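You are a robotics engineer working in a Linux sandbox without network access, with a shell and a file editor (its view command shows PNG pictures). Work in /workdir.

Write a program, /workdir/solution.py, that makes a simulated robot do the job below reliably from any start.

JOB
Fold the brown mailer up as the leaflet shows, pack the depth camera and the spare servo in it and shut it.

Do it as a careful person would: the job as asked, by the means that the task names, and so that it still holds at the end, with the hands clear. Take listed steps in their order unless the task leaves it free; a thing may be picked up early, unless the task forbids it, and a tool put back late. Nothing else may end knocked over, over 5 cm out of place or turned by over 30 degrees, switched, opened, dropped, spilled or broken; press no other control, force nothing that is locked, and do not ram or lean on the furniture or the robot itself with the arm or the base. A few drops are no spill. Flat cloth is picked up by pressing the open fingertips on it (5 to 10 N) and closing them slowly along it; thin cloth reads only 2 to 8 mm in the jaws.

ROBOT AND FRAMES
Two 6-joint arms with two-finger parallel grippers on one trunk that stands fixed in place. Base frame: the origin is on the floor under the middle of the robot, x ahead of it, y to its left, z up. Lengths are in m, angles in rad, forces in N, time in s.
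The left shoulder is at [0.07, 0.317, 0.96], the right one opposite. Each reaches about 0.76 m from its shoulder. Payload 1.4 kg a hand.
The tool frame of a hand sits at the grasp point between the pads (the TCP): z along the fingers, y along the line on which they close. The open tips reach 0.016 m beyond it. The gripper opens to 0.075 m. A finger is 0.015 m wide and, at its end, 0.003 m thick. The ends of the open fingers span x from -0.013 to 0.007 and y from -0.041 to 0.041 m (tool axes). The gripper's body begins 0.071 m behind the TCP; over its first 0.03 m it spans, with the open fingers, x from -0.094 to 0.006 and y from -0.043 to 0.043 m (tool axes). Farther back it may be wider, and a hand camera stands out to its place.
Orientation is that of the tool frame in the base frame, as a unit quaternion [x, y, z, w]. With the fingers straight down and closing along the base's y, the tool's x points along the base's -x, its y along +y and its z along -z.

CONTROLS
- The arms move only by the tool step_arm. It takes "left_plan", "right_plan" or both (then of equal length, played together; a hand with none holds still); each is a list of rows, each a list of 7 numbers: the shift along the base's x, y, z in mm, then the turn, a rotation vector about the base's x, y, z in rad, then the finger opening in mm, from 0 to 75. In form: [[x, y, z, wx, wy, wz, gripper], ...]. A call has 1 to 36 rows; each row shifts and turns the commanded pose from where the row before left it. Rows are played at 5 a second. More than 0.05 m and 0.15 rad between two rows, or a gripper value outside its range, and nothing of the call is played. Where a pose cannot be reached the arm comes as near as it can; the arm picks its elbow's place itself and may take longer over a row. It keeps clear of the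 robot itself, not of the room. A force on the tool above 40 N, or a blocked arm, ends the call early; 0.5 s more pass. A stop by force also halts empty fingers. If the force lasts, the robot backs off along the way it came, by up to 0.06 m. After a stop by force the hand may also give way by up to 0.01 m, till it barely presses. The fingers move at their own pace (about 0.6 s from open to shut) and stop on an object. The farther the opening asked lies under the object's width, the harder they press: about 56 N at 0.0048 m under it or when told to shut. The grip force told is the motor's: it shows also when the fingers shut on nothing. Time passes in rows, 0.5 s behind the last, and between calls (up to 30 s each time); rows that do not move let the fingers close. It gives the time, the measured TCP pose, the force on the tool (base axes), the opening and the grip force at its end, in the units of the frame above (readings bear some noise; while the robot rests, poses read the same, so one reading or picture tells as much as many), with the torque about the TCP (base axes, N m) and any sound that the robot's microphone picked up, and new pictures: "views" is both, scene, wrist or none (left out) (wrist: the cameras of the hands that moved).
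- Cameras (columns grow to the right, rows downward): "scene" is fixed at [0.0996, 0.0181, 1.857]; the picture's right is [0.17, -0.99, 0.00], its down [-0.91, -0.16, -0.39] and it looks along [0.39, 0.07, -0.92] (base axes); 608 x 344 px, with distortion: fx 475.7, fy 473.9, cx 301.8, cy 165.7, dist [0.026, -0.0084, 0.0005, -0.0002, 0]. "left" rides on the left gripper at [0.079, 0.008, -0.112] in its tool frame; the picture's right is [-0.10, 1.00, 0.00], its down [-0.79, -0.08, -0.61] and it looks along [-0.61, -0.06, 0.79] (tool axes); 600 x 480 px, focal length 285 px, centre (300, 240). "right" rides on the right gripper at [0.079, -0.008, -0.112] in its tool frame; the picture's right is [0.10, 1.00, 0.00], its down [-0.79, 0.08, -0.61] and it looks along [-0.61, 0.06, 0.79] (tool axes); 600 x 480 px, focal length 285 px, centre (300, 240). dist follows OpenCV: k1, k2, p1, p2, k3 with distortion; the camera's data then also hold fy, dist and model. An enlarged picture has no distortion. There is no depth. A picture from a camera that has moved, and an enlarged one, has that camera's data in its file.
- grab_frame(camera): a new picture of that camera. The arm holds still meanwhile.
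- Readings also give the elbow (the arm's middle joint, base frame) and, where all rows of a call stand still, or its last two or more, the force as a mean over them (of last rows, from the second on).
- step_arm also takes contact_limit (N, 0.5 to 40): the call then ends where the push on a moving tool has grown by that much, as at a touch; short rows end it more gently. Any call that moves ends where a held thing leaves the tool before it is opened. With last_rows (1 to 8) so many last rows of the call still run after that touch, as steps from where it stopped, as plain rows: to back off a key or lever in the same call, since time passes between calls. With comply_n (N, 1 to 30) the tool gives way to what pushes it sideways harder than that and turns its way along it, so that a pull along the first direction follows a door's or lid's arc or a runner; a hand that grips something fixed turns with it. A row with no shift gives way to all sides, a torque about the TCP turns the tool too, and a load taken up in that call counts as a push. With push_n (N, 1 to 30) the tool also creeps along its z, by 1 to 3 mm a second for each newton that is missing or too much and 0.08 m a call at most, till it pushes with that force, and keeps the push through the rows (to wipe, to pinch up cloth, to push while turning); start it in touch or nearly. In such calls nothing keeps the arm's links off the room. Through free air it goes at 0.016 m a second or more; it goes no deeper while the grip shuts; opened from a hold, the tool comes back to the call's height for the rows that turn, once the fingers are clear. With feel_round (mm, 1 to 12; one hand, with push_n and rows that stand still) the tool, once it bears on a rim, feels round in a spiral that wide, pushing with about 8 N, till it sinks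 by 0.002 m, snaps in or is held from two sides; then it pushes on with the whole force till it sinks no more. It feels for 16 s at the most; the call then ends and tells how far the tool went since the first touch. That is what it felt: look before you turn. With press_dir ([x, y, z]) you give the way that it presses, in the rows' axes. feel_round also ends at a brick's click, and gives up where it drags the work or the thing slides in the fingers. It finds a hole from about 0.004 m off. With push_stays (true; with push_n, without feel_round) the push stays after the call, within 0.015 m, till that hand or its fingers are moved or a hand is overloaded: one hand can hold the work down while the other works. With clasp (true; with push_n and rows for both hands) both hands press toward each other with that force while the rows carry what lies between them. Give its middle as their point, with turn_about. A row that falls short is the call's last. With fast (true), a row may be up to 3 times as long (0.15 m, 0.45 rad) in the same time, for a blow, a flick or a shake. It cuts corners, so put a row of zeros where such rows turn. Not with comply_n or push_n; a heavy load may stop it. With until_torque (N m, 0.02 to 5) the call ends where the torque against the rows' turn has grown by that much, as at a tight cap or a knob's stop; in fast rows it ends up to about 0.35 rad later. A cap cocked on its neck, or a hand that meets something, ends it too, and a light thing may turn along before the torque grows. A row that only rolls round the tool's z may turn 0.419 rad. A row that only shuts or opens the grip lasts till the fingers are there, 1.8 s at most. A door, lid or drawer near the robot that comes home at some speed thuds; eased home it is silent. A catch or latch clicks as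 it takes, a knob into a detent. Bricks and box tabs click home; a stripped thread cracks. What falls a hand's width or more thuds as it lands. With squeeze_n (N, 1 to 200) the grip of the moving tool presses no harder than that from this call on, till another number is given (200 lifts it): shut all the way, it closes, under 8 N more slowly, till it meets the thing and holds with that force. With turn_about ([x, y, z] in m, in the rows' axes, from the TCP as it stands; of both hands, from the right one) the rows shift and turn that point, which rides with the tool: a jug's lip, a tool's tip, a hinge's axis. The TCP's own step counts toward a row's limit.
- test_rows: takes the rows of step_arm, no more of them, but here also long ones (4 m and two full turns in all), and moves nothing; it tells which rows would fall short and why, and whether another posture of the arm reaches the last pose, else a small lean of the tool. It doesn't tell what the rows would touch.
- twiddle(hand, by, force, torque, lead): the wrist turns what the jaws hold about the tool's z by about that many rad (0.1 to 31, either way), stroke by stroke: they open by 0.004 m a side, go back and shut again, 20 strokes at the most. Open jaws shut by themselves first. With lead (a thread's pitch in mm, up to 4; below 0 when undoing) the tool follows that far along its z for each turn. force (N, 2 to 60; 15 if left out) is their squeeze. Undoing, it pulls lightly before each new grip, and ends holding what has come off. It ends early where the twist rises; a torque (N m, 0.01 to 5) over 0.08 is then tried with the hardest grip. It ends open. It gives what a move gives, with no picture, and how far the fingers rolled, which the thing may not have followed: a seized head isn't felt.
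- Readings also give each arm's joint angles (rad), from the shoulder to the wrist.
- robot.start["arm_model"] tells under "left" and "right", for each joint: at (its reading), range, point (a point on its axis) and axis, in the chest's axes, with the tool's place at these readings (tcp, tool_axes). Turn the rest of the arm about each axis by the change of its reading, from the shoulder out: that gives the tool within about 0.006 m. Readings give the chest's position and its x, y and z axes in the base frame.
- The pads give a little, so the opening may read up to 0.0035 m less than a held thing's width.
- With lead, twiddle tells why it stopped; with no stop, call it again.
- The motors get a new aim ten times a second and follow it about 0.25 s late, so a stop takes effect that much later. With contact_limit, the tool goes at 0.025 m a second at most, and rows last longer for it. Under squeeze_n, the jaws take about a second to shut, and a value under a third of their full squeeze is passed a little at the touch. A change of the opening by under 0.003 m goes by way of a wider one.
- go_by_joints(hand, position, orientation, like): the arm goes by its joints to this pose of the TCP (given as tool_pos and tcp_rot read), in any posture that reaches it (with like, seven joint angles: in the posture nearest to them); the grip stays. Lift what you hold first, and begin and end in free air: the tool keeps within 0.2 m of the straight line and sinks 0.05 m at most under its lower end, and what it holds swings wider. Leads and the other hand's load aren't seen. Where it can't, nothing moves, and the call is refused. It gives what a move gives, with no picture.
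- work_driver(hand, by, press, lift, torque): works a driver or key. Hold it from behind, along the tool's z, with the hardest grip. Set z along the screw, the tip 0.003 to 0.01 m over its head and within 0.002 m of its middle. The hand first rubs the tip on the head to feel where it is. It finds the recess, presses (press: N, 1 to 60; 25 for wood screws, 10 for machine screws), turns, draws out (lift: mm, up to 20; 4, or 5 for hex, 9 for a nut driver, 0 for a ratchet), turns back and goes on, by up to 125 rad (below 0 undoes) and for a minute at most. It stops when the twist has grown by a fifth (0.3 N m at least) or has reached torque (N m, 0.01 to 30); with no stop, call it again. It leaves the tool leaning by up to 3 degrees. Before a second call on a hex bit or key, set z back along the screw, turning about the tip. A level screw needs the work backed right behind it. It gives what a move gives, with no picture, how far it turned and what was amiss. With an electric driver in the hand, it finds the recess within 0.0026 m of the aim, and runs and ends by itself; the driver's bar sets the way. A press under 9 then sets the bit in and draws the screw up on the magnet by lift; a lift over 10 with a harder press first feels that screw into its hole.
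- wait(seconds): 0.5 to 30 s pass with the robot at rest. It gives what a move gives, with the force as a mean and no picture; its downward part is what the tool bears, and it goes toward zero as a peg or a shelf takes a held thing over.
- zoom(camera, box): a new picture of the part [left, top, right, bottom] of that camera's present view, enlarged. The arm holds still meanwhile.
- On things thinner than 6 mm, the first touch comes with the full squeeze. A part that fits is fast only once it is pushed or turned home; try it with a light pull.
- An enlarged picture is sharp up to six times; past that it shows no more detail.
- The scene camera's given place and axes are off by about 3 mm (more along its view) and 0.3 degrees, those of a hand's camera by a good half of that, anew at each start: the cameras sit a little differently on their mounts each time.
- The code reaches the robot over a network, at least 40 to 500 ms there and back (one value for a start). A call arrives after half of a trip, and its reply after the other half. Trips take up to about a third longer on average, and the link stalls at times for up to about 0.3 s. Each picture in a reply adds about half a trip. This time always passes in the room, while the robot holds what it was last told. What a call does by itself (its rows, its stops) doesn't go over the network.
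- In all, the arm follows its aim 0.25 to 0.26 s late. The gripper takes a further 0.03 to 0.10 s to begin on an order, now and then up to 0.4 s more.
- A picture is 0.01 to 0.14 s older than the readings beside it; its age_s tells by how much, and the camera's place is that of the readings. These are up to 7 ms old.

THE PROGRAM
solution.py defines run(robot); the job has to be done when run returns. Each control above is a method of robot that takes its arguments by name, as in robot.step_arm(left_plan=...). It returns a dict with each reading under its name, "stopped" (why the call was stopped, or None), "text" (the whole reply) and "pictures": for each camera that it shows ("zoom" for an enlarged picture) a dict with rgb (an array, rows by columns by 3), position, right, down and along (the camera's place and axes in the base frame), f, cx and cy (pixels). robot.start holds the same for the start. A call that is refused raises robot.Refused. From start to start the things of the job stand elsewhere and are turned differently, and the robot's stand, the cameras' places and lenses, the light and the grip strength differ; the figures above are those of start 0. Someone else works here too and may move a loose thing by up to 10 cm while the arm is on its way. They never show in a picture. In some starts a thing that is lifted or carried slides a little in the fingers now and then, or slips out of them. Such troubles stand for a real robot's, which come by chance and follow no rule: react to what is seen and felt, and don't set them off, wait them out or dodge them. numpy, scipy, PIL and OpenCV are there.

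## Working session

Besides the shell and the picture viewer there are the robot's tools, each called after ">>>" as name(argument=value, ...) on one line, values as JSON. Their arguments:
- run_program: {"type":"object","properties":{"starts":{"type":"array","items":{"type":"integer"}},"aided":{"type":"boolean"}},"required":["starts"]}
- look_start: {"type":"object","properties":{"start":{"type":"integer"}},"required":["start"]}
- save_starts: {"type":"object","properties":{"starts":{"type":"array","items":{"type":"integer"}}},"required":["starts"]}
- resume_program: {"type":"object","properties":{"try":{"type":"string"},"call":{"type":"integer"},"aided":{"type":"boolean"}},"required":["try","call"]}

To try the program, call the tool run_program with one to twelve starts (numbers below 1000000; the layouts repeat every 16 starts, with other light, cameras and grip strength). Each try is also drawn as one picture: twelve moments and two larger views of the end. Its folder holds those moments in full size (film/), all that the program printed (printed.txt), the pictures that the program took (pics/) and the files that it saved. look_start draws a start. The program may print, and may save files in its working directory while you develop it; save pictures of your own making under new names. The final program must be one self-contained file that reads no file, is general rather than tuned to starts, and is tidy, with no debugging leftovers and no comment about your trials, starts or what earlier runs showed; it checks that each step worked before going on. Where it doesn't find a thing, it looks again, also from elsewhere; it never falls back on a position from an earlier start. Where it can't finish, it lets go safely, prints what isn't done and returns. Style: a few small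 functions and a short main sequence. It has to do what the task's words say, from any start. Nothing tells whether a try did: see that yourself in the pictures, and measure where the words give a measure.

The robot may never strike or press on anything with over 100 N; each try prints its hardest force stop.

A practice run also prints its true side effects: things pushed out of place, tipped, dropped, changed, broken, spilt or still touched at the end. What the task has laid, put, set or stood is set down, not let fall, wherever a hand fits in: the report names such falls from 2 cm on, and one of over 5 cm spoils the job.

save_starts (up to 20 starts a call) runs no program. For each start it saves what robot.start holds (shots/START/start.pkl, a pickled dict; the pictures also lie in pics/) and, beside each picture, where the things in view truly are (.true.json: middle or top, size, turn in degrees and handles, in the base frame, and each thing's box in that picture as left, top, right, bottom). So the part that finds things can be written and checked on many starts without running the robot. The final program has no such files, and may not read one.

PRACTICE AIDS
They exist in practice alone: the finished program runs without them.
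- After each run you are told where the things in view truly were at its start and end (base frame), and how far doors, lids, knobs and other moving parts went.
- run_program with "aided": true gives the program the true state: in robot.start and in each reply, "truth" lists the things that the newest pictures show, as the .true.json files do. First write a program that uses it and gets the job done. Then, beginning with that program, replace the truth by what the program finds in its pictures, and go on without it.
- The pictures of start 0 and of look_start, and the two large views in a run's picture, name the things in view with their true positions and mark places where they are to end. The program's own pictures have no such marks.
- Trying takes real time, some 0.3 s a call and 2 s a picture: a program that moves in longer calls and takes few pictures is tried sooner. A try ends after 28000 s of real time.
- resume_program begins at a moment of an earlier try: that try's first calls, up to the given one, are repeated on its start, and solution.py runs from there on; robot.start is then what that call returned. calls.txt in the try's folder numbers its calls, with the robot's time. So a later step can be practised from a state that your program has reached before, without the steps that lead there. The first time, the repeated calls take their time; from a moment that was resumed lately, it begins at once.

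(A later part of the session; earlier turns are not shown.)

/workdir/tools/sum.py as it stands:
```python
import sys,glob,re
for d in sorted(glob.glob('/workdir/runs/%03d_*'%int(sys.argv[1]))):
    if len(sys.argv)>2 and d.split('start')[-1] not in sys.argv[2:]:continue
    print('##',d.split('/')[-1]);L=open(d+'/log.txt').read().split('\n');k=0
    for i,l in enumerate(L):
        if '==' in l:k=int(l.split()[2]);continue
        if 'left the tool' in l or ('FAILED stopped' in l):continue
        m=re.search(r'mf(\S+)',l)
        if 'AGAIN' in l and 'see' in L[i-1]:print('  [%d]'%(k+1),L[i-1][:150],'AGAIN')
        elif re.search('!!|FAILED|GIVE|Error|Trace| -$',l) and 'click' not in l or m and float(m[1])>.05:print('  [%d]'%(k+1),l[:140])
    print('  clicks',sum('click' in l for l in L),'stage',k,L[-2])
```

>>> run_program(starts=[28,36,23,24,34,22,16,27], aided=true)

```text
start 28: the program ran to its end; ended at 1218 s after 548 calls; force stops 0; side effects: none; picture: runs/060_start28/film.png
truly, at the start (base frame, m): brown mailer middle [0.265, -0.025, 0.741], turned -59.0 degrees; depth camera middle [0.25, -0.295, 0.749], turned 146.0 degrees; brown mailer inside top [0.268, -0.023, 0.743], turned -59.0 degrees; spare servo middle [0.403, 0.331, 0.75], turned -124.0 degrees; brown mailer right outer wall middle [0.323, -0.123, 0.741], turned to -0.0 degrees (shut 90.0, open 0.0); brown mailer left back ear middle [0.281, 0.104, 0.741], turned to 0.0 degrees (shut 90.0, open 0.0); brown mailer right wall top middle [0.34, -0.152, 0.741], turned to -0.0 degrees (shut 90.0, open 0.0); brown mailer left lid wing middle [0.356, 0.139, 0.741], turned to 0.0 degrees (shut 90.0, open 0.0); brown mailer right front ear middle [0.248, -0.154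, 0.741], turned to -0.0 degrees (shut 90.0, open 0.0); brown mailer right inner wall middle [0.357, -0.18, 0.741], turned to -0.0 degrees (shut 90.0, open 0.0); brown mailer back wall middle [0.335, 0.017, 0.741], turned to -0.0 degrees (shut 90.0, open 0.0); brown mailer right back ear middle [0.386, -0.072, 0.741], turned to 0.0 degrees (shut 90.0, open 0.0); brown mailer lid middle [0.404, 0.058, 0.741], turned to -0.0 degrees (shut 90.0, open 0.0); brown mailer left outer wall middle [0.206, 0.073, 0.741], turned to -0.0 degrees (shut 90.0, open 0.0); brown mailer left wall top middle [0.189, 0.102, 0.741], turned to -0.0 degrees (shut 90.0, open 0.0); brown mailer front wall middle [0.195, -0.067, 0.741], turned to 0.0 degrees (shut 90.0, open 0.0)
truly, at the end (base frame, m): brown mailer middle [0.413, 0.002, 0.741], turned -130.0 degrees; depth camera middle [0.25, -0.295, 0.749], turned 146.0 degrees; brown mailer inside top [0.416, -0.001, 0.743], turned -130.0 degrees; spare servo middle [0.45, 0.004, 0.753], turned -131.0 degrees; brown mailer tuck flap middle [0.445, -0.026, 0.928], turned to 9.8 degrees (shut 90.0, open 0.0); brown mailer right lid wing middle [0.389, -0.102, 0.852], turned to 0.1 degrees (shut 90.0, open 0.0); duct tape middle [0.715, -0.4, 0.764], turned -90.0 degrees; brown mailer lid middle [0.451, -0.031, 0.852], turned to 1.2 degrees (shut 90.0, open 0.0); brown mailer left front ear middle [0.44, 0.084, 0.773], turned to 89.4 degrees (shut 90.0, open 0.0); brown mailer left wall top middle [0.465, 0.063, 0.803], turned to 81.9 degrees (shut 90.0, open 0.0); brown mailer front wall middle [0.371, 0.038, 0.771], turned to 82.8 degrees (shut 90.0, open 0.0); brown mailer left lid wing middle [0.512, 0.041, 0.852], turned to 0.6 degrees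 (shut 90.0, open 0.0); brown mailer left outer wall middle [0.467, 0.065, 0.772], turned to 89.6 degrees (shut 90.0, open 0.0); brown mailer left inner wall middle [0.462, 0.06, 0.774], turned to 97.3 degrees (shut 90.0, open 0.0); brown mailer back wall middle [0.452, -0.032, 0.772], turned to 90.4 degrees (shut 90.0, open 0.0); brown mailer right wall top middle [0.361, -0.059, 0.803], turned to 85.8 degrees (shut 90.0, open 0.0)
truly, parts that move: brown mailer right outer wall turns from 90 (shut) to 0 (open) degrees: -0 at the start, -0 to 91.3 on the way, 89.6 at the end; brown mailer left back ear turns from 90 (shut) to 0 (open) degrees: 0 at the start, -10.9 to 158.6 on the way, 89.5 at the end; brown mailer right wall top turns from 90 (shut) to 0 (open) degrees: -0 at the start, -0.2 to 98.4 on the way, 85.8 at the end; brown mailer left lid wing turns from 90 (shut) to 0 (open) degrees: 0 at the start, -0.2 to 0.7 on the way, 0.6 at the end; brown mailer right front ear turns from 90 (shut) to 0 (open) degrees: -0 at the start, -27.9 to 168.6 on the way, 89.8 at the end; brown mailer right inner wall turns from 90 (shut) to 0 (open) degrees: -0 at the start, -0 to 110.1 on the way, 93.5 at the end; brown mailer back wall turns from 90 (shut) to 0 (open) degrees: -0 at the start, -0.1 to 141.4 on the way, 90.4 at the end; brown mailer right back ear turns from 90 (shut) to 0 (open) degrees: 0 at the start, -10.9 to 160.2 on the way, 89.5 at the end

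start 36: the program ran to its end; ended at 1314 s after 514 calls; force stops 0; side effects: none; picture: runs/060_start36/film.png
truly, at the start (base frame, m): brown mailer middle [0.427, -0.009, 0.741], turned -68.0 degrees; depth camera middle [0.409, -0.364, 0.749], turned -140.0 degrees; brown mailer inside top [0.43, -0.008, 0.743], turned -68.0 degrees; spare servo middle [0.498, 0.174, 0.75], turned 75.0 degrees; brown mailer right front ear middle [0.39, -0.134, 0.741], turned to -0.0 degrees (shut 90.0, open 0.0); brown mailer right wall top middle [0.482, -0.146, 0.741], turned to -0.0 degrees (shut 90.0, open 0.0); brown mailer right inner wall middle [0.494, -0.177, 0.741], turned to -0.0 degrees (shut 90.0, open 0.0); brown mailer right outer wall middle [0.469, -0.115, 0.741], turned to -0.0 degrees (shut 90.0, open 0.0); brown mailer front wall middle [0.351, -0.04, 0.741], turned to 0.0 degrees (shut 90.0, open 0.0); brown mailer right back ear middle [0.54, -0.074, 0.741], turned to 0.0 degrees (shut 90.0, open 0.0); brown mailer left front ear middle [0.314, 0.056, 0.741], turned to -0.0 degrees (shut 90.0, open 0.0); brown mailer back wall middle [0.503, 0.021, 0.741], turned to -0.0 degrees (shut 90.0, open 0.0); brown mailer left inner wall middle [0.359, 0.159, 0.741], turned to -0.0 degrees (shut 90.0, open 0.0); brown mailer left outer wall middle [0.384, 0.097, 0.741], turned to -0.0 degrees (shut 90.0, open 0.0); brown mailer left wall top middle [0.371, 0.128, 0.741], turned to -0.0 degrees (shut 90.0, open 0.0); brown mailer right lid wing middle [0.613, -0.036, 0.741], turned to 0.0 degrees (shut 90.0, open 0.0)
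truly, at the end (base frame, m): brown mailer middle [0.423, 0.09, 0.741], turned -109.0 degrees; depth camera middle [0.394, 0.082, 0.752], turned -107.0 degrees; brown mailer inside top [0.427, 0.089, 0.743], turned -109.0 degrees; spare servo middle [0.452, 0.108, 0.753], turned -108.0 degrees; brown mailer right lid wing middle [0.431, 0.012, 0.853], turned to 91.8 degrees (shut 90.0, open 0.0); brown mailer right wall top middle [0.397, 0.014, 0.802], turned to 93.5 degrees (shut 90.0, open 0.0); brown mailer right outer wall middle [0.396, 0.011, 0.772], turned to 89.6 degrees (shut 90.0, open 0.0); brown mailer right inner wall middle [0.398, 0.018, 0.772], turned to 85.8 degrees (shut 90.0, open 0.0); brown mailer right back ear middle [0.425, 0.005, 0.771], turned to 89.4 degrees (shut 90.0, open 0.0); brown mailer left lid wing middle [0.478, 0.146, 0.853], turned to 93.8 degrees (shut 90.0, open 0.0); brown mailer tuck flap middle [0.474, 0.073, 0.929], turned to 9.3 degrees (shut 90.0, open 0.0); brown mailer lid middle [0.475, 0.072, 0.852], turned to -0.1 degrees (shut 90.0, open 0.0); brown mailer front wall middle [0.375, 0.107, 0.772], turned to 90.6 degrees (shut 90.0, open 0.0); brown mailer left wall top middle [0.45, 0.166, 0.803], turned to 81.7 degrees (shut 90.0, open 0.0); brown mailer left front ear middle [0.423, 0.175, 0.77], turned to 89.5 degrees (shut 90.0, open 0.0); brown mailer back wall middle [0.473, 0.073, 0.772], turned to 88.2 degrees (shut 90.0, open 0.0)
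truly, parts that move: brown mailer right front ear turns from 90 (shut) to 0 (open) degrees: -0 at the start, -22.2 to 171.6 on the way, 89.5 at the end; brown mailer right wall top turns from 90 (shut) to 0 (open) degrees: -0 at the start, -0.1 to 94.1 on the way, 93.5 at the end; brown mailer right inner wall turns from 90 (shut) to 0 (open) degrees: -0 at the start, -0 to 110.3 on the way, 85.8 at the end; brown mailer right outer wall turns from 90 (shut) to 0 (open) degrees: -0 at the start, -0 to 91.6 on the way, 89.6 at the end; brown mailer front wall turns from 90 (shut) to 0 (open) degrees: 0 at the start, 0 to 144.5 on the way, 90.6 at the end; brown mailer right back ear turns from 90 (shut) to 0 (open) degrees: 0 at the start, -11.1 to 158.7 on the way, 89.4 at the end; brown mailer left front ear turns from 90 (shut) to 0 (open) degrees: -0 at the start, -22.2 to 169.9 on the way, 89.5 at the end; brown mailer back wall turns from 90 (shut) to 0 (open) degrees: -0 at the start, -0.1 to 141.6 on the way, 88.2 at the end

start 23: the program ran to its end; ended at 1135 s after 525 calls; force stops 1, the hardest at 40 N; side effects: none; picture: runs/060_start23/film.png
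truly, at the start (base frame, m): brown mailer middle [0.373, 0.109, 0.741], turned -85.0 degrees; depth camera middle [0.331, -0.229, 0.749], turned -71.0 degrees; brown mailer inside top [0.377, 0.11, 0.743], turned -85.0 degrees; spare servo middle [0.356, 0.376, 0.75], turned 146.0 degrees; brown mailer right front ear middle [0.302, 0.0, 0.741], turned to -0.0 degrees (shut 90.0, open 0.0); brown mailer left inner wall middle [0.357, 0.289, 0.741], turned to -0.0 degrees (shut 90.0, open 0.0); brown mailer right wall top middle [0.386, -0.038, 0.741], turned to -0.0 degrees (shut 90.0, open 0.0); brown mailer right outer wall middle [0.383, -0.004, 0.741], turned to -0.0 degrees (shut 90.0, open 0.0); brown mailer left wall top middle [0.36, 0.257, 0.741], turned to -0.0 degrees (shut 90.0, open 0.0); brown mailer right inner wall middle [0.389, -0.071, 0.741], turned to -0.0 degrees (shut 90.0, open 0.0); brown mailer left outer wall middle [0.363, 0.223, 0.741], turned to -0.0 degrees (shut 90.0, open 0.0); brown mailer front wall middle [0.292, 0.102, 0.741], turned to 0.0 degrees (shut 90.0, open 0.0); brown mailer left front ear middle [0.284, 0.204, 0.741], turned to -0.0 degrees (shut 90.0, open 0.0); brown mailer left back ear middle [0.444, 0.219, 0.741], turned to 0.0 degrees (shut 90.0, open 0.0); brown mailer right back ear middle [0.462, 0.014, 0.741], turned to 0.0 degrees (shut 90.0, open 0.0); brown mailer left lid wing middle [0.526, 0.218, 0.741], turned to 0.0 degrees (shut 90.0, open 0.0)
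truly, at the end (base frame, m): brown mailer middle [0.384, 0.041, 0.741], turned -111.0 degrees; depth camera middle [0.351, 0.035, 0.752], turned 69.0 degrees; brown mailer inside top [0.388, 0.039, 0.743], turned -111.0 degrees; spare servo middle [0.414, 0.057, 0.753], turned -113.0 degrees; brown mailer right lid wing middle [0.39, -0.039, 0.853], turned to 89.8 degrees (shut 90.0, open 0.0); brown mailer right wall top middle [0.355, -0.034, 0.802], turned to 93.4 degrees (shut 90.0, open 0.0); brown mailer right outer wall middle [0.354, -0.037, 0.772], turned to 89.6 degrees (shut 90.0, open 0.0); brown mailer right inner wall middle [0.356, -0.03, 0.772], turned to 85.9 degrees (shut 90.0, open 0.0); brown mailer right back ear middle [0.383, -0.045, 0.772], turned to 89.6 degrees (shut 90.0, open 0.0); brown mailer tuck flap middle [0.436, 0.021, 0.929], turned to 9.2 degrees (shut 90.0, open 0.0); brown mailer lid middle [0.437, 0.02, 0.852], turned to 0.6 degrees (shut 90.0, open 0.0); brown mailer front wall middle [0.336, 0.059, 0.772], turned to 91.1 degrees (shut 90.0, open 0.0); brown mailer left lid wing middle [0.442, 0.095, 0.853], turned to 90.6 degrees (shut 90.0, open 0.0); brown mailer left wall top middle [0.413, 0.116, 0.803], turned to 80.8 degrees (shut 90.0, open 0.0); brown mailer back wall middle [0.433, 0.022, 0.772], turned to 87.0 degrees (shut 90.0, open 0.0); brown mailer left front ear middle [0.386, 0.126, 0.77], turned to 89.5 degrees (shut 90.0, open 0.0)
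truly, parts that move: brown mailer right front ear turns from 90 (shut) to 0 (open) degrees: -0 at the start, -23.8 to 171.6 on the way, 90 at the end; brown mailer left inner wall turns from 90 (shut) to 0 (open) degrees: -0 at the start, -0.1 to 112.1 on the way, 98.4 at the end; brown mailer right wall top turns from 90 (shut) to 0 (open) degrees: -0 at the start, -0.1 to 94.2 on the way, 93.4 at the end; brown mailer right outer wall turns from 90 (shut) to 0 (open) degrees: -0 at the start, -0 to 91.6 on the way, 89.6 at the end; brown mailer left wall top turns from 90 (shut) to 0 (open) degrees: -0 at the start, -0.1 to 88.6 on the way, 80.8 at the end; brown mailer right inner wall turns from 90 (shut) to 0 (open) degrees: -0 at the start, -0 to 111.1 on the way, 85.9 at the end; brown mailer left outer wall turns from 90 (shut) to 0 (open) degrees: -0 at the start, -0 to 91 on the way, 89.6 at the end; brown mailer front wall turns from 90 (shut) to 0 (open) degrees: 0 at the start, 0 to 145.1 on the way, 91.1 at the end

start 24: the program ran to its end; ended at 1137 s after 486 calls; force stops 0; side effects: none; picture: runs/060_start24/film.png
truly, at the start (base frame, m): brown mailer middle [0.409, 0.053, 0.741], turned -66.0 degrees; depth camera middle [0.537, -0.262, 0.749], turned -109.0 degrees; brown mailer inside top [0.413, 0.055, 0.743], turned -66.0 degrees; spare servo middle [0.528, 0.347, 0.75], turned -110.0 degrees; brown mailer right front ear middle [0.378, -0.074, 0.741], turned to -0.0 degrees (shut 90.0, open 0.0); brown mailer front wall middle [0.335, 0.019, 0.741], turned to 0.0 degrees (shut 90.0, open 0.0); brown mailer right outer wall middle [0.456, -0.051, 0.741], turned to -0.0 degrees (shut 90.0, open 0.0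); brown mailer right wall top middle [0.47, -0.082, 0.741], turned to -0.0 degrees (shut 90.0, open 0.0); brown mailer right inner wall middle [0.484, -0.112, 0.741], turned to -0.0 degrees (shut 90.0, open 0.0); brown mailer left front ear middle [0.293, 0.113, 0.741], turned to -0.0 degrees (shut 90.0, open 0.0); brown mailer right back ear middle [0.525, -0.007, 0.741], turned to 0.0 degrees (shut 90.0, open 0.0); brown mailer back wall middle [0.484, 0.087, 0.741], turned to -0.0 degrees (shut 90.0, open 0.0); brown mailer left outer wall middle [0.362, 0.157, 0.741], turned to -0.0 degrees (shut 90.0, open 0.0); brown mailer left wall top middle [0.348, 0.188, 0.741], turned to -0.0 degrees (shut 90.0, open 0.0); brown mailer right lid wing middle [0.596, 0.035, 0.741], turned to 0.0 degrees (shut 90.0, open 0.0); brown mailer left back ear middle [0.44, 0.18, 0.741], turned to 0.0 degrees (shut 90.0, open 0.0)
truly, at the end (base frame, m): brown mailer middle [0.403, 0.013, 0.741], turned -144.0 degrees; brown mailer left wall top middle [0.468, 0.061, 0.803], turned to 80.5 degrees (shut 90.0, open 0.0); brown mailer right wall top middle [0.338, -0.034, 0.803], turned to 83.3 degrees (shut 90.0, open 0.0); brown mailer left front ear middle [0.45, 0.085, 0.772], turned to 89.4 degrees (shut 90.0, open 0.0); brown mailer tuck flap middle [0.374, 0.053, 0.775], turned to 90.5 degrees (shut 90.0, open 0.0); brown mailer front wall middle [0.371, 0.057, 0.772], turned to 86.1 degrees (shut 90.0, open 0.0); brown mailer left lid wing middle [0.46, 0.055, 0.78], turned to 93.1 degrees (shut 90.0, open 0.0); brown mailer right lid wing middle [0.346, -0.028, 0.78], turned to 95.2 degrees (shut 90.0, open 0.0); brown mailer left inner wall middle [0.465, 0.058, 0.774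], turned to 98.7 degrees (shut 90.0, open 0.0); brown mailer left outer wall middle [0.47, 0.062, 0.772], turned to 89.6 degrees (shut 90.0, open 0.0); brown mailer back wall middle [0.433, -0.028, 0.772], turned to 91.2 degrees (shut 90.0, open 0.0); brown mailer lid middle [0.403, 0.013, 0.802], turned to 88.8 degrees (shut 90.0, open 0.0); brown mailer right outer wall middle [0.335, -0.036, 0.772], turned to 89.6 degrees (shut 90.0, open 0.0); brown mailer right inner wall middle [0.341, -0.032, 0.774], turned to 96.0 degrees (shut 90.0, open 0.0)
truly, parts that move: brown mailer right front ear turns from 90 (shut) to 0 (open) degrees: -0 at the start, -27.9 to 169.2 on the way, 89.4 at the end; brown mailer front wall turns from 90 (shut) to 0 (open) degrees: 0 at the start, 0 to 147.1 on the way, 86.1 at the end; brown mailer right outer wall turns from 90 (shut) to 0 (open) degrees: -0 at the start, -0 to 91.2 on the way, 89.6 at the end; brown mailer right wall top turns from 90 (shut) to 0 (open) degrees: -0 at the start, -0.2 to 98.2 on the way, 83.3 at the end; brown mailer right inner wall turns from 90 (shut) to 0 (open) degrees: -0 at the start, -0.1 to 111.9 on the way, 96 at the end; brown mailer left front ear turns from 90 (shut) to 0 (open) degrees: -0 at the start, -27.9 to 166.5 on the way, 89.4 at the end; brown mailer right back ear turns from 90 (shut) to 0 (open) degrees: 0 at the start, -11.9 to 157.5 on the way, 89.5 at the end; brown mailer back wall turns from 90 (shut) to 0 (open) degrees: -0 at the start, -0.1 to 141.9 on the way, 91.2 at the end
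The mailer is folded, packed and shut.

start 34: the program ran to its end; ended at 1317 s after 553 calls; force stops 1, the hardest at 51 N; side effects: none; picture: runs/060_start34/film.png
truly, at the start (base frame, m): brown mailer middle [0.5, 0.041, 0.741], turned -155.0 degrees; depth camera middle [0.718, -0.337, 0.749], turned -6.0 degrees; brown mailer inside top [0.502, 0.038, 0.743], turned -155.0 degrees; spare servo middle [0.423, 0.268, 0.75], turned 74.0 degrees
truly, at the end (base frame, m): brown mailer middle [0.448, 0.012, 0.741], turned -145.0 degrees; brown mailer right wall top middle [0.382, -0.034, 0.803], turned to 88.7 degrees (shut 90.0, open 0.0); brown mailer tuck flap middle [0.42, 0.052, 0.789], turned to 97.7 degrees (shut 90.0, open 0.0); brown mailer left wall top middle [0.513, 0.058, 0.803], turned to 81.7 degrees (shut 90.0, open 0.0); brown mailer left front ear middle [0.496, 0.082, 0.771], turned to 89.5 degrees (shut 90.0, open 0.0); brown mailer front wall middle [0.418, 0.054, 0.772], turned to 89.9 degrees (shut 90.0, open 0.0); brown mailer right lid wing middle [0.388, -0.027, 0.787], turned to 92.6 degrees (shut 90.0, open 0.0); brown mailer left lid wing middle [0.504, 0.054, 0.787], turned to 95.1 degrees (shut 90.0, open 0.0); brown mailer lid middle [0.448, 0.012, 0.809], turned to 81.0 degrees (shut 90.0, open 0.0); brown mailer right outer wall middle [0.38, -0.036, 0.772], turned to 89.6 degrees (shut 90.0, open 0.0); brown mailer left inner wall middle [0.51, 0.056, 0.774], turned to 97.5 degrees (shut 90.0, open 0.0); brown mailer left outer wall middle [0.516, 0.06, 0.772], turned to 89.6 degrees (shut 90.0, open 0.0); brown mailer back wall middle [0.477, -0.029, 0.772], turned to 91.3 degrees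 (shut 90.0, open 0.0)
truly, parts that move: brown mailer right front ear turns from 90 (shut) to 0 (open) degrees: -0 at the start, -27.9 to 170.2 on the way, 89.6 at the end; brown mailer right lid wing turns from 90 (shut) to 0 (open) degrees: 0 at the start, -0.3 to 160 on the way, 92.6 at the end; brown mailer front wall turns from 90 (shut) to 0 (open) degrees: 0 at the start, 0 to 146.9 on the way, 89.9 at the end; brown mailer right back ear turns from 90 (shut) to 0 (open) degrees: 0 at the start, -5.8 to 153.3 on the way, 89.5 at the end; brown mailer right inner wall turns from 90 (shut) to 0 (open) degrees: -0 at the start, -0 to 112.1 on the way, 90.7 at the end; brown mailer right wall top turns from 90 (shut) to 0 (open) degrees: -0 at the start, -0 to 96.7 on the way, 88.7 at the end; brown mailer left front ear turns from 90 (shut) to 0 (open) degrees: -0 at the start, -27.9 to 168.6 on the way, 89.5 at the end; brown mailer right outer wall turns from 90 (shut) to 0 (open) degrees: -0 at the start, -1.6 to 91.4 on the way, 89.6 at the end
The mailer is folded, packed and shut.

start 22: the program ran to its end; ended at 1340 s after 531 calls; force stops 1, the hardest at 40 N; side effects: none; picture: runs/060_start22/film.png
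truly, at the start (base frame, m): brown mailer middle [0.426, -0.114, 0.741], turned -18.0 degrees; depth camera middle [0.387, -0.394, 0.749], turned -171.0 degrees; brown mailer inside top [0.427, -0.11, 0.743], turned -18.0 degrees; spare servo middle [0.333, 0.08, 0.75], turned 61.0 degrees; brown mailer front wall middle [0.401, -0.192, 0.741], turned to 0.0 degrees (shut 90.0, open 0.0); brown mailer left front ear middle [0.303, -0.159, 0.741], turned to -0.0 degrees (shut 90.0, open 0.0); brown mailer right front ear middle [0.498, -0.222, 0.741], turned to -0.0 degrees (shut 90.0, open 0.0); brown mailer left outer wall middle [0.317, -0.079, 0.741], turned to -0.0 degrees (shut 90.0, open 0.0); brown mailer right outer wall middle [0.534, -0.149, 0.741], turned to -0.0 degrees (shut 90.0, open 0.0); brown mailer left wall top middle [0.285, -0.068, 0.741], turned to -0.0 degrees (shut 90.0, open 0.0); brown mailer right wall top middle [0.566, -0.159, 0.741], turned to -0.0 degrees (shut 90.0, open 0.0); brown mailer left inner wall middle [0.254, -0.058, 0.741], turned to -0.0 degrees (shut 90.0, open 0.0); brown mailer right inner wall middle [0.598, -0.17, 0.741], turned to -0.0 degrees (shut 90.0, open 0.0); brown mailer back wall middle [0.451, -0.036, 0.741], turned to -0.0 degrees (shut 90.0, open 0.0); brown mailer left back ear middle [0.353, -0.006, 0.741], turned to 0.0 degrees (shut 90.0, open 0.0); brown mailer right back ear middle [0.548, -0.069, 0.741], turned to 0.0 degrees (shut 90.0, open 0.0)
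truly, at the end (base frame, m): brown mailer middle [0.411, 0.075, 0.741], turned -111.0 degrees; depth camera middle [0.386, 0.053, 0.752], turned -111.0 degrees; brown mailer inside top [0.415, 0.073, 0.743], turned -111.0 degrees; spare servo middle [0.442, 0.097, 0.753], turned -125.0 degrees; brown mailer right lid wing middle [0.411, -0.001, 0.852], turned to 93.1 degrees (shut 90.0, open 0.0); brown mailer right wall top middle [0.382, 0.0, 0.802], turned to 94.4 degrees (shut 90.0, open 0.0); brown mailer right outer wall middle [0.381, -0.003, 0.772], turned to 89.6 degrees (shut 90.0, open 0.0); brown mailer right inner wall middle [0.383, 0.004, 0.772], turned to 84.9 degrees (shut 90.0, open 0.0); brown mailer tuck flap middle [0.451, 0.059, 0.929], turned to 9.3 degrees (shut 90.0, open 0.0); brown mailer lid middle [0.457, 0.057, 0.852], turned to 0.4 degrees (shut 90.0, open 0.0); brown mailer front wall middle [0.363, 0.093, 0.772], turned to 91.1 degrees (shut 90.0, open 0.0); brown mailer back wall middle [0.458, 0.057, 0.772], turned to 90.9 degrees (shut 90.0, open 0.0); brown mailer left lid wing middle [0.462, 0.131, 0.852], turned to 94.1 degrees (shut 90.0, open 0.0); brown mailer left wall top middle [0.44, 0.15, 0.803], turned to 82.5 degrees (shut 90.0, open 0.0); brown mailer left inner wall middle [0.438, 0.146, 0.774], turned to 96.8 degrees (shut 90.0, open 0.0); brown mailer left front ear middle [0.413, 0.16, 0.77], turned to 89.5 degrees (shut 90.0, open 0.0)
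truly, parts that move: brown mailer front wall turns from 90 (shut) to 0 (open) degrees: 0 at the start, 0 to 144.2 on the way, 91.1 at the end; brown mailer left front ear turns from 90 (shut) to 0 (open) degrees: -0 at the start, -21.2 to 171.3 on the way, 89.5 at the end; brown mailer right front ear turns from 90 (shut) to 0 (open) degrees: -0 at the start, -21.2 to 170.6 on the way, 90 at the end; brown mailer left outer wall turns from 90 (shut) to 0 (open) degrees: -0 at the start, -0 to 91.2 on the way, 89.6 at the end; brown mailer right outer wall turns from 90 (shut) to 0 (open) degrees: -0 at the start, -0 to 91.5 on the way, 89.6 at the end; brown mailer left wall top turns from 90 (shut) to 0 (open) degrees: -0 at the start, -0.1 to 94.2 on the way, 82.5 at the end; brown mailer right wall top turns from 90 (shut) to 0 (open) degrees: -0 at the start, -0.1 to 95.1 on the way, 94.4 at the end; brown mailer left inner wall turns from 90 (shut) to 0 (open) degrees: -0 at the start, -0.1 to 110.1 on the way, 96.8 at the end

start 16: the program ran to its end; ended at 1340 s after 559 calls; force stops 0; side effects: none; picture: runs/060_start16/film.png
truly, at the start (base frame, m): brown mailer middle [0.511, 0.291, 0.741], turned -170.0 degrees; depth camera middle [0.492, -0.146, 0.749], turned -164.0 degrees; brown mailer inside top [0.512, 0.287, 0.743], turned -170.0 degrees; spare servo middle [0.487, 0.512, 0.75], turned 156.0 degrees; brown mailer right front ear middle [0.397, 0.353, 0.741], turned to -0.0 degrees (shut 90.0, open 0.0); brown mailer right inner wall middle [0.333, 0.26, 0.741], turned to -0.0 degrees (shut 90.0, open 0.0); brown mailer right wall top middle [0.365, 0.266, 0.741], turned to -0.0 degrees (shut 90.0, open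 0.0)
truly, at the end (base frame, m): brown mailer middle [0.402, 0.006, 0.741], turned -143.0 degrees; brown mailer right wall top middle [0.338, -0.041, 0.803], turned to 82.6 degrees (shut 90.0, open 0.0); brown mailer left wall top middle [0.466, 0.054, 0.803], turned to 82.4 degrees (shut 90.0, open 0.0); brown mailer left front ear middle [0.447, 0.08, 0.773], turned to 89.4 degrees (shut 90.0, open 0.0); brown mailer right lid wing middle [0.344, -0.036, 0.781], turned to 91.0 degrees (shut 90.0, open 0.0); brown mailer tuck flap middle [0.373, 0.046, 0.777], turned to 90.9 degrees (shut 90.0, open 0.0); brown mailer front wall middle [0.369, 0.05, 0.771], turned to 83.5 degrees (shut 90.0, open 0.0); brown mailer back wall middle [0.432, -0.035, 0.772], turned to 91.3 degrees (shut 90.0, open 0.0); brown mailer right inner wall middle [0.341, -0.039, 0.774], turned to 96.7 degrees (shut 90.0, open 0.0); brown mailer right outer wall middle [0.335, -0.043, 0.772], turned to 89.6 degrees (shut 90.0, open 0.0); brown mailer left lid wing middle [0.46, 0.05, 0.781], turned to 88.9 degrees (shut 90.0, open 0.0); brown mailer lid middle [0.402, 0.006, 0.803], turned to 87.9 degrees (shut 90.0, open 0.0); brown mailer left inner wall middle [0.463, 0.052, 0.774], turned to 96.9 degrees (shut 90.0, open 0.0); brown mailer left outer wall middle [0.469, 0.056, 0.772], turned to 89.6 degrees (shut 90.0, open 0.0)
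truly, parts that move: brown mailer right front ear turns from 90 (shut) to 0 (open) degrees: -0 at the start, -22.8 to 170.3 on the way, 89.4 at the end; brown mailer right inner wall turns from 90 (shut) to 0 (open) degrees: -0 at the start, -0.1 to 112.4 on the way, 96.7 at the end; brown mailer right wall top turns from 90 (shut) to 0 (open) degrees: -0 at the start, -0.1 to 96.1 on the way, 82.6 at the end; brown mailer right outer wall turns from 90 (shut) to 0 (open) degrees: -0 at the start, -0.1 to 91.6 on the way, 89.6 at the end; brown mailer right back ear turns from 90 (shut) to 0 (open) degrees: 0 at the start, -15.9 to 158.1 on the way, 89.5 at the end; brown mailer front wall turns from 90 (shut) to 0 (open) degrees: 0 at the start, 0 to 144.8 on the way, 83.5 at the end; brown mailer right lid wing turns from 90 (shut) to 0 (open) degrees: 0 at the start, -0.6 to 155.9 on the way, 91 at the end; brown mailer back wall turns from 90 (shut) to 0 (open) degrees: -0 at the start, -0.1 to 143.6 on the way, 91.3 at the end
The mailer is folded, packed and shut.

start 27: the program ran to its end; ended at 1286 s after 514 calls; force stops 0; side effects: none; picture: runs/060_start27/film.png
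truly, at the start (base frame, m): brown mailer middle [0.416, -0.017, 0.741], turned -96.0 degrees; depth camera middle [0.358, -0.314, 0.749], turned -64.0 degrees; brown mailer inside top [0.42, -0.017, 0.743], turned -96.0 degrees; spare servo middle [0.383, 0.296, 0.75], turned 124.0 degrees; brown mailer left front ear middle [0.347, 0.094, 0.741], turned to -0.0 degrees (shut 90.0, open 0.0); brown mailer right wall top middle [0.4, -0.164, 0.741], turned to -0.0 degrees (shut 90.0, open 0.0); brown mailer right inner wall middle [0.397, -0.196, 0.741], turned to -0.0 degrees (shut 90.0, open 0.0); brown mailer right outer wall middle [0.404, -0.13, 0.741], turned to -0.0 degrees (shut 90.0, open 0.0); brown mailer right front ear middle [0.325, -0.11, 0.741], turned to -0.0 degrees (shut 90.0, open 0.0); brown mailer left outer wall middle [0.429, 0.097, 0.741], turned to -0.0 degrees (shut 90.0, open 0.0); brown mailer left wall top middle [0.432, 0.13, 0.741], turned to -0.0 degrees (shut 90.0, open 0.0); brown mailer front wall middle [0.335, -0.008, 0.741], turned to 0.0 degrees (shut 90.0, open 0.0); brown mailer left inner wall middle [0.436, 0.163, 0.741], turned to -0.0 degrees (shut 90.0, open 0.0); brown mailer right back ear middle [0.485, -0.127, 0.741], turned to 0.0 degrees (shut 90.0, open 0.0); brown mailer left back ear middle [0.508, 0.076, 0.741], turned to 0.0 degrees (shut 90.0, open 0.0); brown mailer back wall middle [0.498, -0.026, 0.741], turned to -0.0 degrees (shut 90.0, open 0.0)
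truly, at the end (base frame, m): brown mailer middle [0.401, 0.017, 0.741], turned -146.0 degrees; brown mailer left wall top middle [0.467, 0.062, 0.803], turned to 80.0 degrees (shut 90.0, open 0.0); brown mailer left front ear middle [0.45, 0.088, 0.772], turned to 89.4 degrees (shut 90.0, open 0.0); brown mailer right wall top middle [0.335, -0.028, 0.803], turned to 81.0 degrees (shut 90.0, open 0.0); brown mailer tuck flap middle [0.373, 0.058, 0.778], turned to 91.6 degrees (shut 90.0, open 0.0); brown mailer front wall middle [0.371, 0.061, 0.772], turned to 86.4 degrees (shut 90.0, open 0.0); brown mailer left lid wing middle [0.459, 0.057, 0.781], turned to 93.3 degrees (shut 90.0, open 0.0); brown mailer back wall middle [0.43, -0.025, 0.772], turned to 91.2 degrees (shut 90.0, open 0.0); brown mailer right lid wing middle [0.343, -0.022, 0.781], turned to 96.2 degrees (shut 90.0, open 0.0); brown mailer left inner wall middle [0.464, 0.06, 0.774], turned to 99.2 degrees (shut 90.0, open 0.0); brown mailer lid middle [0.401, 0.017, 0.804], turned to 87.5 degrees (shut 90.0, open 0.0); brown mailer left outer wall middle [0.47, 0.064, 0.772], turned to 89.6 degrees (shut 90.0, open 0.0); brown mailer right inner wall middle [0.338, -0.026, 0.774], turned to 98.2 degrees (shut 90.0, open 0.0); brown mailer right outer wall middle [0.332, -0.03, 0.772], turned to 89.6 degrees (shut 90.0, open 0.0)
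truly, parts that move: brown mailer left front ear turns from 90 (shut) to 0 (open) degrees: -0 at the start, -22.7 to 169.9 on the way, 89.4 at the end; brown mailer right wall top turns from 90 (shut) to 0 (open) degrees: -0 at the start, -0.1 to 95.8 on the way, 81 at the end; brown mailer right inner wall turns from 90 (shut) to 0 (open) degrees: -0 at the start, -0.1 to 111.8 on the way, 98.2 at the end; brown mailer right outer wall turns from 90 (shut) to 0 (open) degrees: -0 at the start, -0.1 to 91.7 on the way, 89.6 at the end; brown mailer right front ear turns from 90 (shut) to 0 (open) degrees: -0 at the start, -22.7 to 162.9 on the way, 89.4 at the end; brown mailer left outer wall turns from 90 (shut) to 0 (open) degrees: -0 at the start, -0 to 90.7 on the way, 89.6 at the end; brown mailer left wall top turns from 90 (shut) to 0 (open) degrees: -0 at the start, -0.1 to 88.6 on the way, 80 at the end; brown mailer front wall turns from 90 (shut) to 0 (open) degrees: 0 at the start, 0 to 144.7 on the way, 86.4 at the end
The mailer is folded, packed and shut.
```

```bash
cd /workdir && python3 tools/sum.py 60 2>&1 | head -150
```

```text
## 060_start16
  [3] 165  see (393 72 179) e(0 3 0) mf0.01 flap=8/8 AGAIN
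  clicks 2 stage 17 end t=1340
## 060_start22
  [1] 47 FAILED the servo is not in the hand
  [12] 356 FAILED the servo is not in the hand
  [13] 441 !! stopped in row 9 (right hand): the force on the tool changed by as much as was asked; the commanded pose now lies on the row's line, 
  [16] 495 !! stopped in row 4 (right hand): the force on the tool passed its limit at 40 N (the readings are from after the stop); the commanded p
  [16] 506 FAILED the hand has missed the card
  [16] 526 FAILED the hand has missed the card
  [16] 531 GIVE UP at 16 fold the tuck flap
  clicks 2 stage 15 end t=1340
## 060_start23
  [16] 482 FAILED the hand has missed the card
  [16] 502 FAILED the hand has missed the card
  [16] 521 !! stopped in row 4 (right hand): the force on the tool passed its limit at 40 N (the readings are from after the stop); the commanded p
  [16] 525 GIVE UP at 16 fold the tuck flap
  clicks 2 stage 15 end t=1135
## 060_start24
  clicks 2 stage 17 end t=1137
## 060_start27
  [3] 146  see (385 83 -175) e(-14 1 -0) mf0.01 flap=8/8 AGAIN
  clicks 2 stage 17 end t=1285
## 060_start28
  [12] 347 FAILED the servo is not in the hand
  [12] 350 !! left hand out of reach, approached as far as the arm can: row 6 (row 6: the arm would meet the robot's body; short by 0.012 m and 0.0
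  [13] 444 FAILED the depth camera is no longer where it was
  [13] 469 FAILED the depth camera is no longer where it was
  [13] 494 FAILED the depth camera is no longer where it was
  [13] 519 FAILED the depth camera is no longer where it was
  [13] 544   depth camera -
  [13] 544 FAILED the depth camera is no longer where it was
  [13] 548 GIVE UP at 13 pack the depth camera
  clicks 2 stage 12 end t=1218
## 060_start34
  [2] 135  see (436 71 -176) e(7 2 1) mf0.01 F=1/0 AGAIN
  [16] 479 !! stopped in row 5 (right hand): the force on the tool passed its limit at 51 N (the readings are from after the stop); the commanded p
  [16] 500 FAILED the hand has missed the card
  clicks 2 stage 17 end t=1317
## 060_start36
  [16] 470 FAILED the hand has missed the card
  [16] 490 FAILED the hand has missed the card
  [16] 510 FAILED the hand has missed the card
  [16] 514 GIVE UP at 16 fold the tuck flap
  clicks 2 stage 15 end t=1314
```

```bash
cd /workdir && wc -l src/*.py && cat src/h_close.py && cat src/e_hands.py
```

```text
   88 src/a_math.py
  212 src/b_arm.py
  124 src/c_model.py
  269 src/d_vision.py
  161 src/e_hands.py
  167 src/f_items.py
   99 src/f_layout.py
  169 src/g_steps.py
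   79 src/h_close.py
  112 src/i_main.py
  115 src/y_dev.py
 1595 total


# ---------------------------------------------------------------- shutting

WING_ATTITUDES = {0: (213, 52, 35), 80: (160, 52, 40), 156: (125, 60, 25)}
FLAP_ATTITUDES = {60: (80, 30, 0), 185: (88, 58, -25)}


def fold_wing(rig, box, side, angle, goal):
    holder, arm = rig.arm(-side), rig.arm(side)
    take(rig, holder, top_grasp(box, -side), 50, 80)
    box = carry(rig, holder, box, top_grasp(box, -side), goal)

    def at(fold, gap=0):
        return on_panel(box, ("wing", side), fold, (114, 172), keyed(fold, WING_ATTITUDES), gap, side)

    start = box.folds["wing", side]
    if start > 75:
        angle += 1.5 * (92 - start)
    rig.move({arm: [(drawn_back(at(start, 18), 60), 0)]}, rest=1)
    rig.move({arm: [at(start, 16)]}, speed=20, rest=1)
    for folds in np.array_split(np.linspace(start, angle, 15), 3):
        rig.move({arm: [at(fold) for fold in folds]}, speed=8, spin=2)
    insist(rig, arm, at(angle), along=(at(angle, 1) - at(angle))[:3, 3])
    rig.move({arm: [at(fold) for fold in np.arange(angle - 10, 80, -15)] + [at(75, 10), drawn_back(at(75, 25), 60)]}, speed=20, spin=4)
    let_go(rig, holder, top_grasp(box, -side), 50, 68)
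    return box


def fold_flap(rig, box, angle, goal):
    holder, arm, start = rig.right, rig.left, box.folds["flap"]

    def at(fold, lean=0):
        return top_grasp(box.folded({"flap": fold, "lid": box.folds["lid"] - lean}), -1, "flap")

    grasp = front_grasp(box, 1)
    take(rig, holder, grasp)
    rig.move({holder: [holder.pushing(grasp, -8 * Z)]}, speed=4)
    take(rig, arm, at(start), 45, 60)
    rig.move({arm: [at(start + (angle - start) * part, 30 * part) for part in np.linspace(0, 1, 12)]}, speed=8, spin=3, rest=25)
    rig.move({arm: [at(angle - (angle - 60) * part, 30 - 35 * part) for part in np.linspace(0, 1, 6)]}, speed=8, spin=3)
    let_go(rig, arm, at(60, -5), 25, 60)
    box = box.folded({"front": 88})
    box = carry(rig, holder, box, front_grasp(box, 1), goal)
    let_go(rig, holder, front_grasp(box, 1), retreat=190)
    return box


def on_lid(box, fold, gap=0):
    """The open hand with one fingertip on the lid and, once that is half shut, the other behind the back wall."""
    def tip(angle):
        return apply(Mailer(np.eye(4), {"back": 91, "lid": angle}).frames()["lid"], (0, 173, -4 - gap))

    line = unit(tip(max(fold, 40)) - (0, 55, 54))
    fingers = cos(35) * np.cross(X, line) - sin(35) * X
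    attitude = axes(fingers, X)
    return box.pose @ tip_at(tip(fold), attitude, 36.5 * np.sign(attitude[:, 1] @ line))


def on_flap(box, lid, fold, gap=0):
    return on_panel(box.folded({"back": 91, "lid": lid}), "flap", fold, (0, np.interp(lid, (30, 72), (252, 243))),
                    keyed(lid + fold, FLAP_ATTITUDES), gap)


def shut_lid(rig, box):
    presser, guide, flap = rig.right, rig.left, box.folds["flap"]
    lid = box.folds["lid"] + 1.7 * (box.folds["back"] - 91)
    rig.move({presser: [(drawn_back(on_lid(box, lid, 16), 45), 70), on_lid(box, lid, 14)],
              guide: [(drawn_back(on_flap(box, lid, flap, 18), 50), 0), on_flap(box, lid, flap, 14)]}, rest=1)
    for start, end in pairwise([(lid, flap), (max(lid, 20), 100), (max(lid, 40), 117), (52, 119), (62, 119), (72, 113)]):
        lag = pose(np.clip(guide.aim[:3, 3] - guide.pose[:3, 3], -8, 8))
        way = np.linspace(start, end, 6)
        rig.move({guide: [lag @ on_flap(box, *folds) for folds in way], presser: [on_lid(box, folds[0]) for folds in way]},
                 speed=5, spin=2, rest=1)
    rig.move({presser: [on_lid(box, 78)]}, speed=4, spin=2, rest=1)
    rig.move({guide: [drawn_back(on_flap(box, 72, 113), 20), raised(drawn_back(on_flap(box, 72, 113), 35), 50)]}, speed=8)
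    rig.move({presser: [on_lid(box, fold) for fold in (82, 86, 91)]}, speed=4, spin=2)
    insist(rig, presser, on_lid(box, 91, -3), (1, 30))
    rig.move({presser: [on_lid(box, 90), drawn_back(on_lid(box, 90), 80)]}, speed=8)


# ---------------------------------------------------------------- placing the hands

SIDES = (1, -1)


def facing(azimuth, tilt, roll=0):
    """Fingers tilted from straight down toward an azimuth. Without roll, the hand's camera trails."""
    ahead = np.array([cos(azimuth), sin(azimuth), 0])
    return axes(ahead * sin(tilt) - Z * cos(tilt), -ahead * cos(tilt) - Z * sin(tilt)) @ rotation(Z * roll)


def tip_at(place, attitude, finger=0):
    """The tool's pose with the middle of the tips, or a tip that far along the jaws' line, at a place."""
    return pose(place, attitude) @ pose(-TIP - finger * Y)


def touching(folds, panel, spot, attitude, gap=0):
    """The tool's pose with the shut fingertips on a panel's outer face, at a spot of the flat blank."""
    frame = Mailer(np.eye(4), folds).frames()[panel]
    corner = abs(frame[:3, 2] @ attitude) @ (5.2, 2, 0)
    return tip_at(apply(frame, (*spot, -corner - gap)), attitude)


def mirrored(tool, side):
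    """A tool pose meant for the right side, as it is for the given side."""
    return np.diag([side, 1, 1, 1]) @ tool @ np.diag([1, side, 1, 1])


def raised(tool, height):
    return pose(Z * height) @ tool


def drawn_back(tool, distance):
    return tool @ pose(-Z * distance)


def keyed(value, attitudes):
    """The attitude at a value, from a table of attitudes."""
    return facing(*(np.interp(value, list(attitudes), column) for column in zip(*attitudes.values())))


def on_panel(box, panel, angle, spot, attitude, gap=0, side=1):
    """The tool's pose on a panel folded to an angle. Paired panels are described for the right side."""
    right = (panel[0], 1) if isinstance(panel, tuple) else panel
    return box.place(touching({**box.mirrored(side).folds, right: angle}, right, spot, attitude, gap), side)


def lid_grasp(box, side):
    """The pose of the hand of that side where it grips the standing lid."""
    lid = Mailer(np.eye(4), box.folds).frames()["lid"]
    lean = rotation(X * max(0, 82 - box.folds["back"] - box.folds["lid"]))
    return box.pose @ mirrored(lid @ tip_at((56, 186, 1.5), lean @ axes((-sin(48), -cos(48), 0), X)), side)


def top_grasp(box, side, panel="lid"):
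    """The pose of the hand of that side where it grips the flap, or the lid across the flap."""
    spot, slant = ((24, 195, 1.5), 50) if panel == "lid" else ((10, 232, 1.5), 49)
    frame = Mailer(np.eye(4), box.folds).frames()[panel]
    return box.pose @ mirrored(frame @ tip_at(spot, axes((-sin(slant), -cos(slant), 0), X)), side)


def front_grasp(box, side):
    """The pose of the hand of that side where it grips the standing front wall."""
    wall = Mailer(np.eye(4), box.folds).frames()["front"]
    return box.pose @ mirrored(wall @ tip_at((46, -90, 1.5), axes((-sin(33), cos(33), 0), X)), side)


def aside(arm):
    """Where a hand is out of the way and overlooks the middle of the table."""
    return tip_at((310, -arm.side * 270, TABLE + 240), facing(arm.side * 60, 22))


def beside(arm, box, offset=(0, -190, 195), azimuth=80, tilt=28, roll=0):
    """A pose beside the mailer, or as near to that as is within easy reach, described for the right hand."""
    mirror, foot = (1, arm.side, 1), np.r_[arm.points[0, :2], TABLE]
    way = (np.maximum(box.middle(), (360, -np.inf, 0)) - foot) * mirror
    swing = heading(way) - 43
    way = unit(way) * np.clip(norm(way), 400, 490) + rotation(Z * swing) @ offset
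    return tip_at(foot + way * mirror, facing(arm.side * (azimuth + swing), tilt, arm.side * roll))


# ---------------------------------------------------------------- small moves

def observe(rig, box, doubtful=()):
    """The mailer as both hands' cameras see it, starting from what is expected."""
    for offset in ((0, 0, 0), (-60, 0, 40), (30, 0, 60)):
        rig.move({arm: [(pose(offset) @ beside(arm, box), 75)] for arm in rig.arms}, rest=3)
        seen, misfit = interpret(box, [rig.look(arm) for arm in rig.arms], doubtful)
        if misfit < 0.15:
            rig.box = seen
            return seen
    raise Failed("the mailer can't be made out")


def hold_down(rig, arm, tool, force):
    rig.move({arm: [(drawn_back(tool, 95), 0), drawn_back(tool, 30), raised(tool, 5)]}, rest=1)
    rig.move({arm: [tool, arm.pushing(tool, -force * Z)]}, speed=5, rest=1)


def take(rig, arm, tool, opening=30, approach=70):
    rig.move({arm: [(drawn_back(tool, approach), opening)]}, rest=1)
    rig.move({arm: [drawn_back(tool, 12), tool]}, speed=20, rest=1)
    rig.move({arm: [(tool, 0)]}, rest=4)
    if not 1 < arm.opening < 8:
        raise Failed("the hand has missed the card")


def let_go(rig, arm, tool, opening=30, retreat=50):
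    rig.move({arm: [tool, (tool, opening)]}, speed=5, rest=2)
    rig.move({arm: [drawn_back(tool, retreat)]}, speed=20)


def insist(rig, arm, tool, rests=(1, 1, 15), along=None):
    """Make up for what the soft joints have given, if need be only along one way; then stay till the crease has set."""
    for rest in rests:
        lag = difference(tool, arm.pose)
        if along is not None:
            lag = np.r_[along * 1.3 * (along @ (apply(tool, TIP) - apply(arm.pose, TIP))), 0, 0, 0]
        rig.move({arm: [moved(arm.aim, lag * 6 / max(norm(lag[:3]), 6))]}, speed=4, rest=rest)


def carry(rig, arm, box, tool, goal):
    """Slide the gripped mailer to the goal."""
    way, grasp = difference(goal, box.pose), inv(box.pose) @ tool
    rig.move({arm: [raised(moved(box.pose, way * part) @ grasp, 5) for part in np.linspace(0, 1, 16)]}, speed=12)
    rig.move({arm: [goal @ grasp]}, speed=5)
    return Mailer(goal, box.folds)


def lower(rig, arm, tool):
    """Go slowly toward a pose, till the hand or what it holds bears on something."""
    with suppress(Failed):
        rig.move({arm: [tool]}, speed=3, rest=2, contact_limit=14)


def set_down(rig, arm, tool):
    lower(rig, arm, tool)
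    rig.move({arm: [(arm.aim, min(arm.opening + 8, 75))]}, rest=3)


def hover(rig, arm, tool, height):
    """Come to rest exactly over a pose. Gives the aim that leads straight down to it."""
    rig.move({arm: [raised(tool, height)]}, speed=10, rest=1)
    insist(rig, arm, raised(tool, height), [1])
    return raised(arm.aim, -height)


def back_off(rig):
    """Let go of whatever the hands hold or press on, and draw them out."""
    with suppress(Failed):
        rig.move({arm: [arm.pose] for arm in rig.arms}, speed=5, rest=3)
    for arm in sorted(rig.arms, key=lambda arm: 1 < arm.opening < 8):
        if arm.grip == 0 and arm.opening > 14:
            set_down(rig, arm, raised(arm.pose, TABLE + 7 - apply(arm.pose, TIP)[2]))
        with suppress(Failed):
            rig.move({arm: [(arm.pose, min(arm.opening + 20 * (1 < arm.opening < 25), 75))]}, speed=5, rest=3, squeeze_n=200)
        if arm.pose[2, 3] < TABLE + 205:
            with suppress(Failed):
                rig.move({arm: [drawn_back(arm.aim, 70), raised(drawn_back(arm.aim, 70), 30)]}, speed=12)
```

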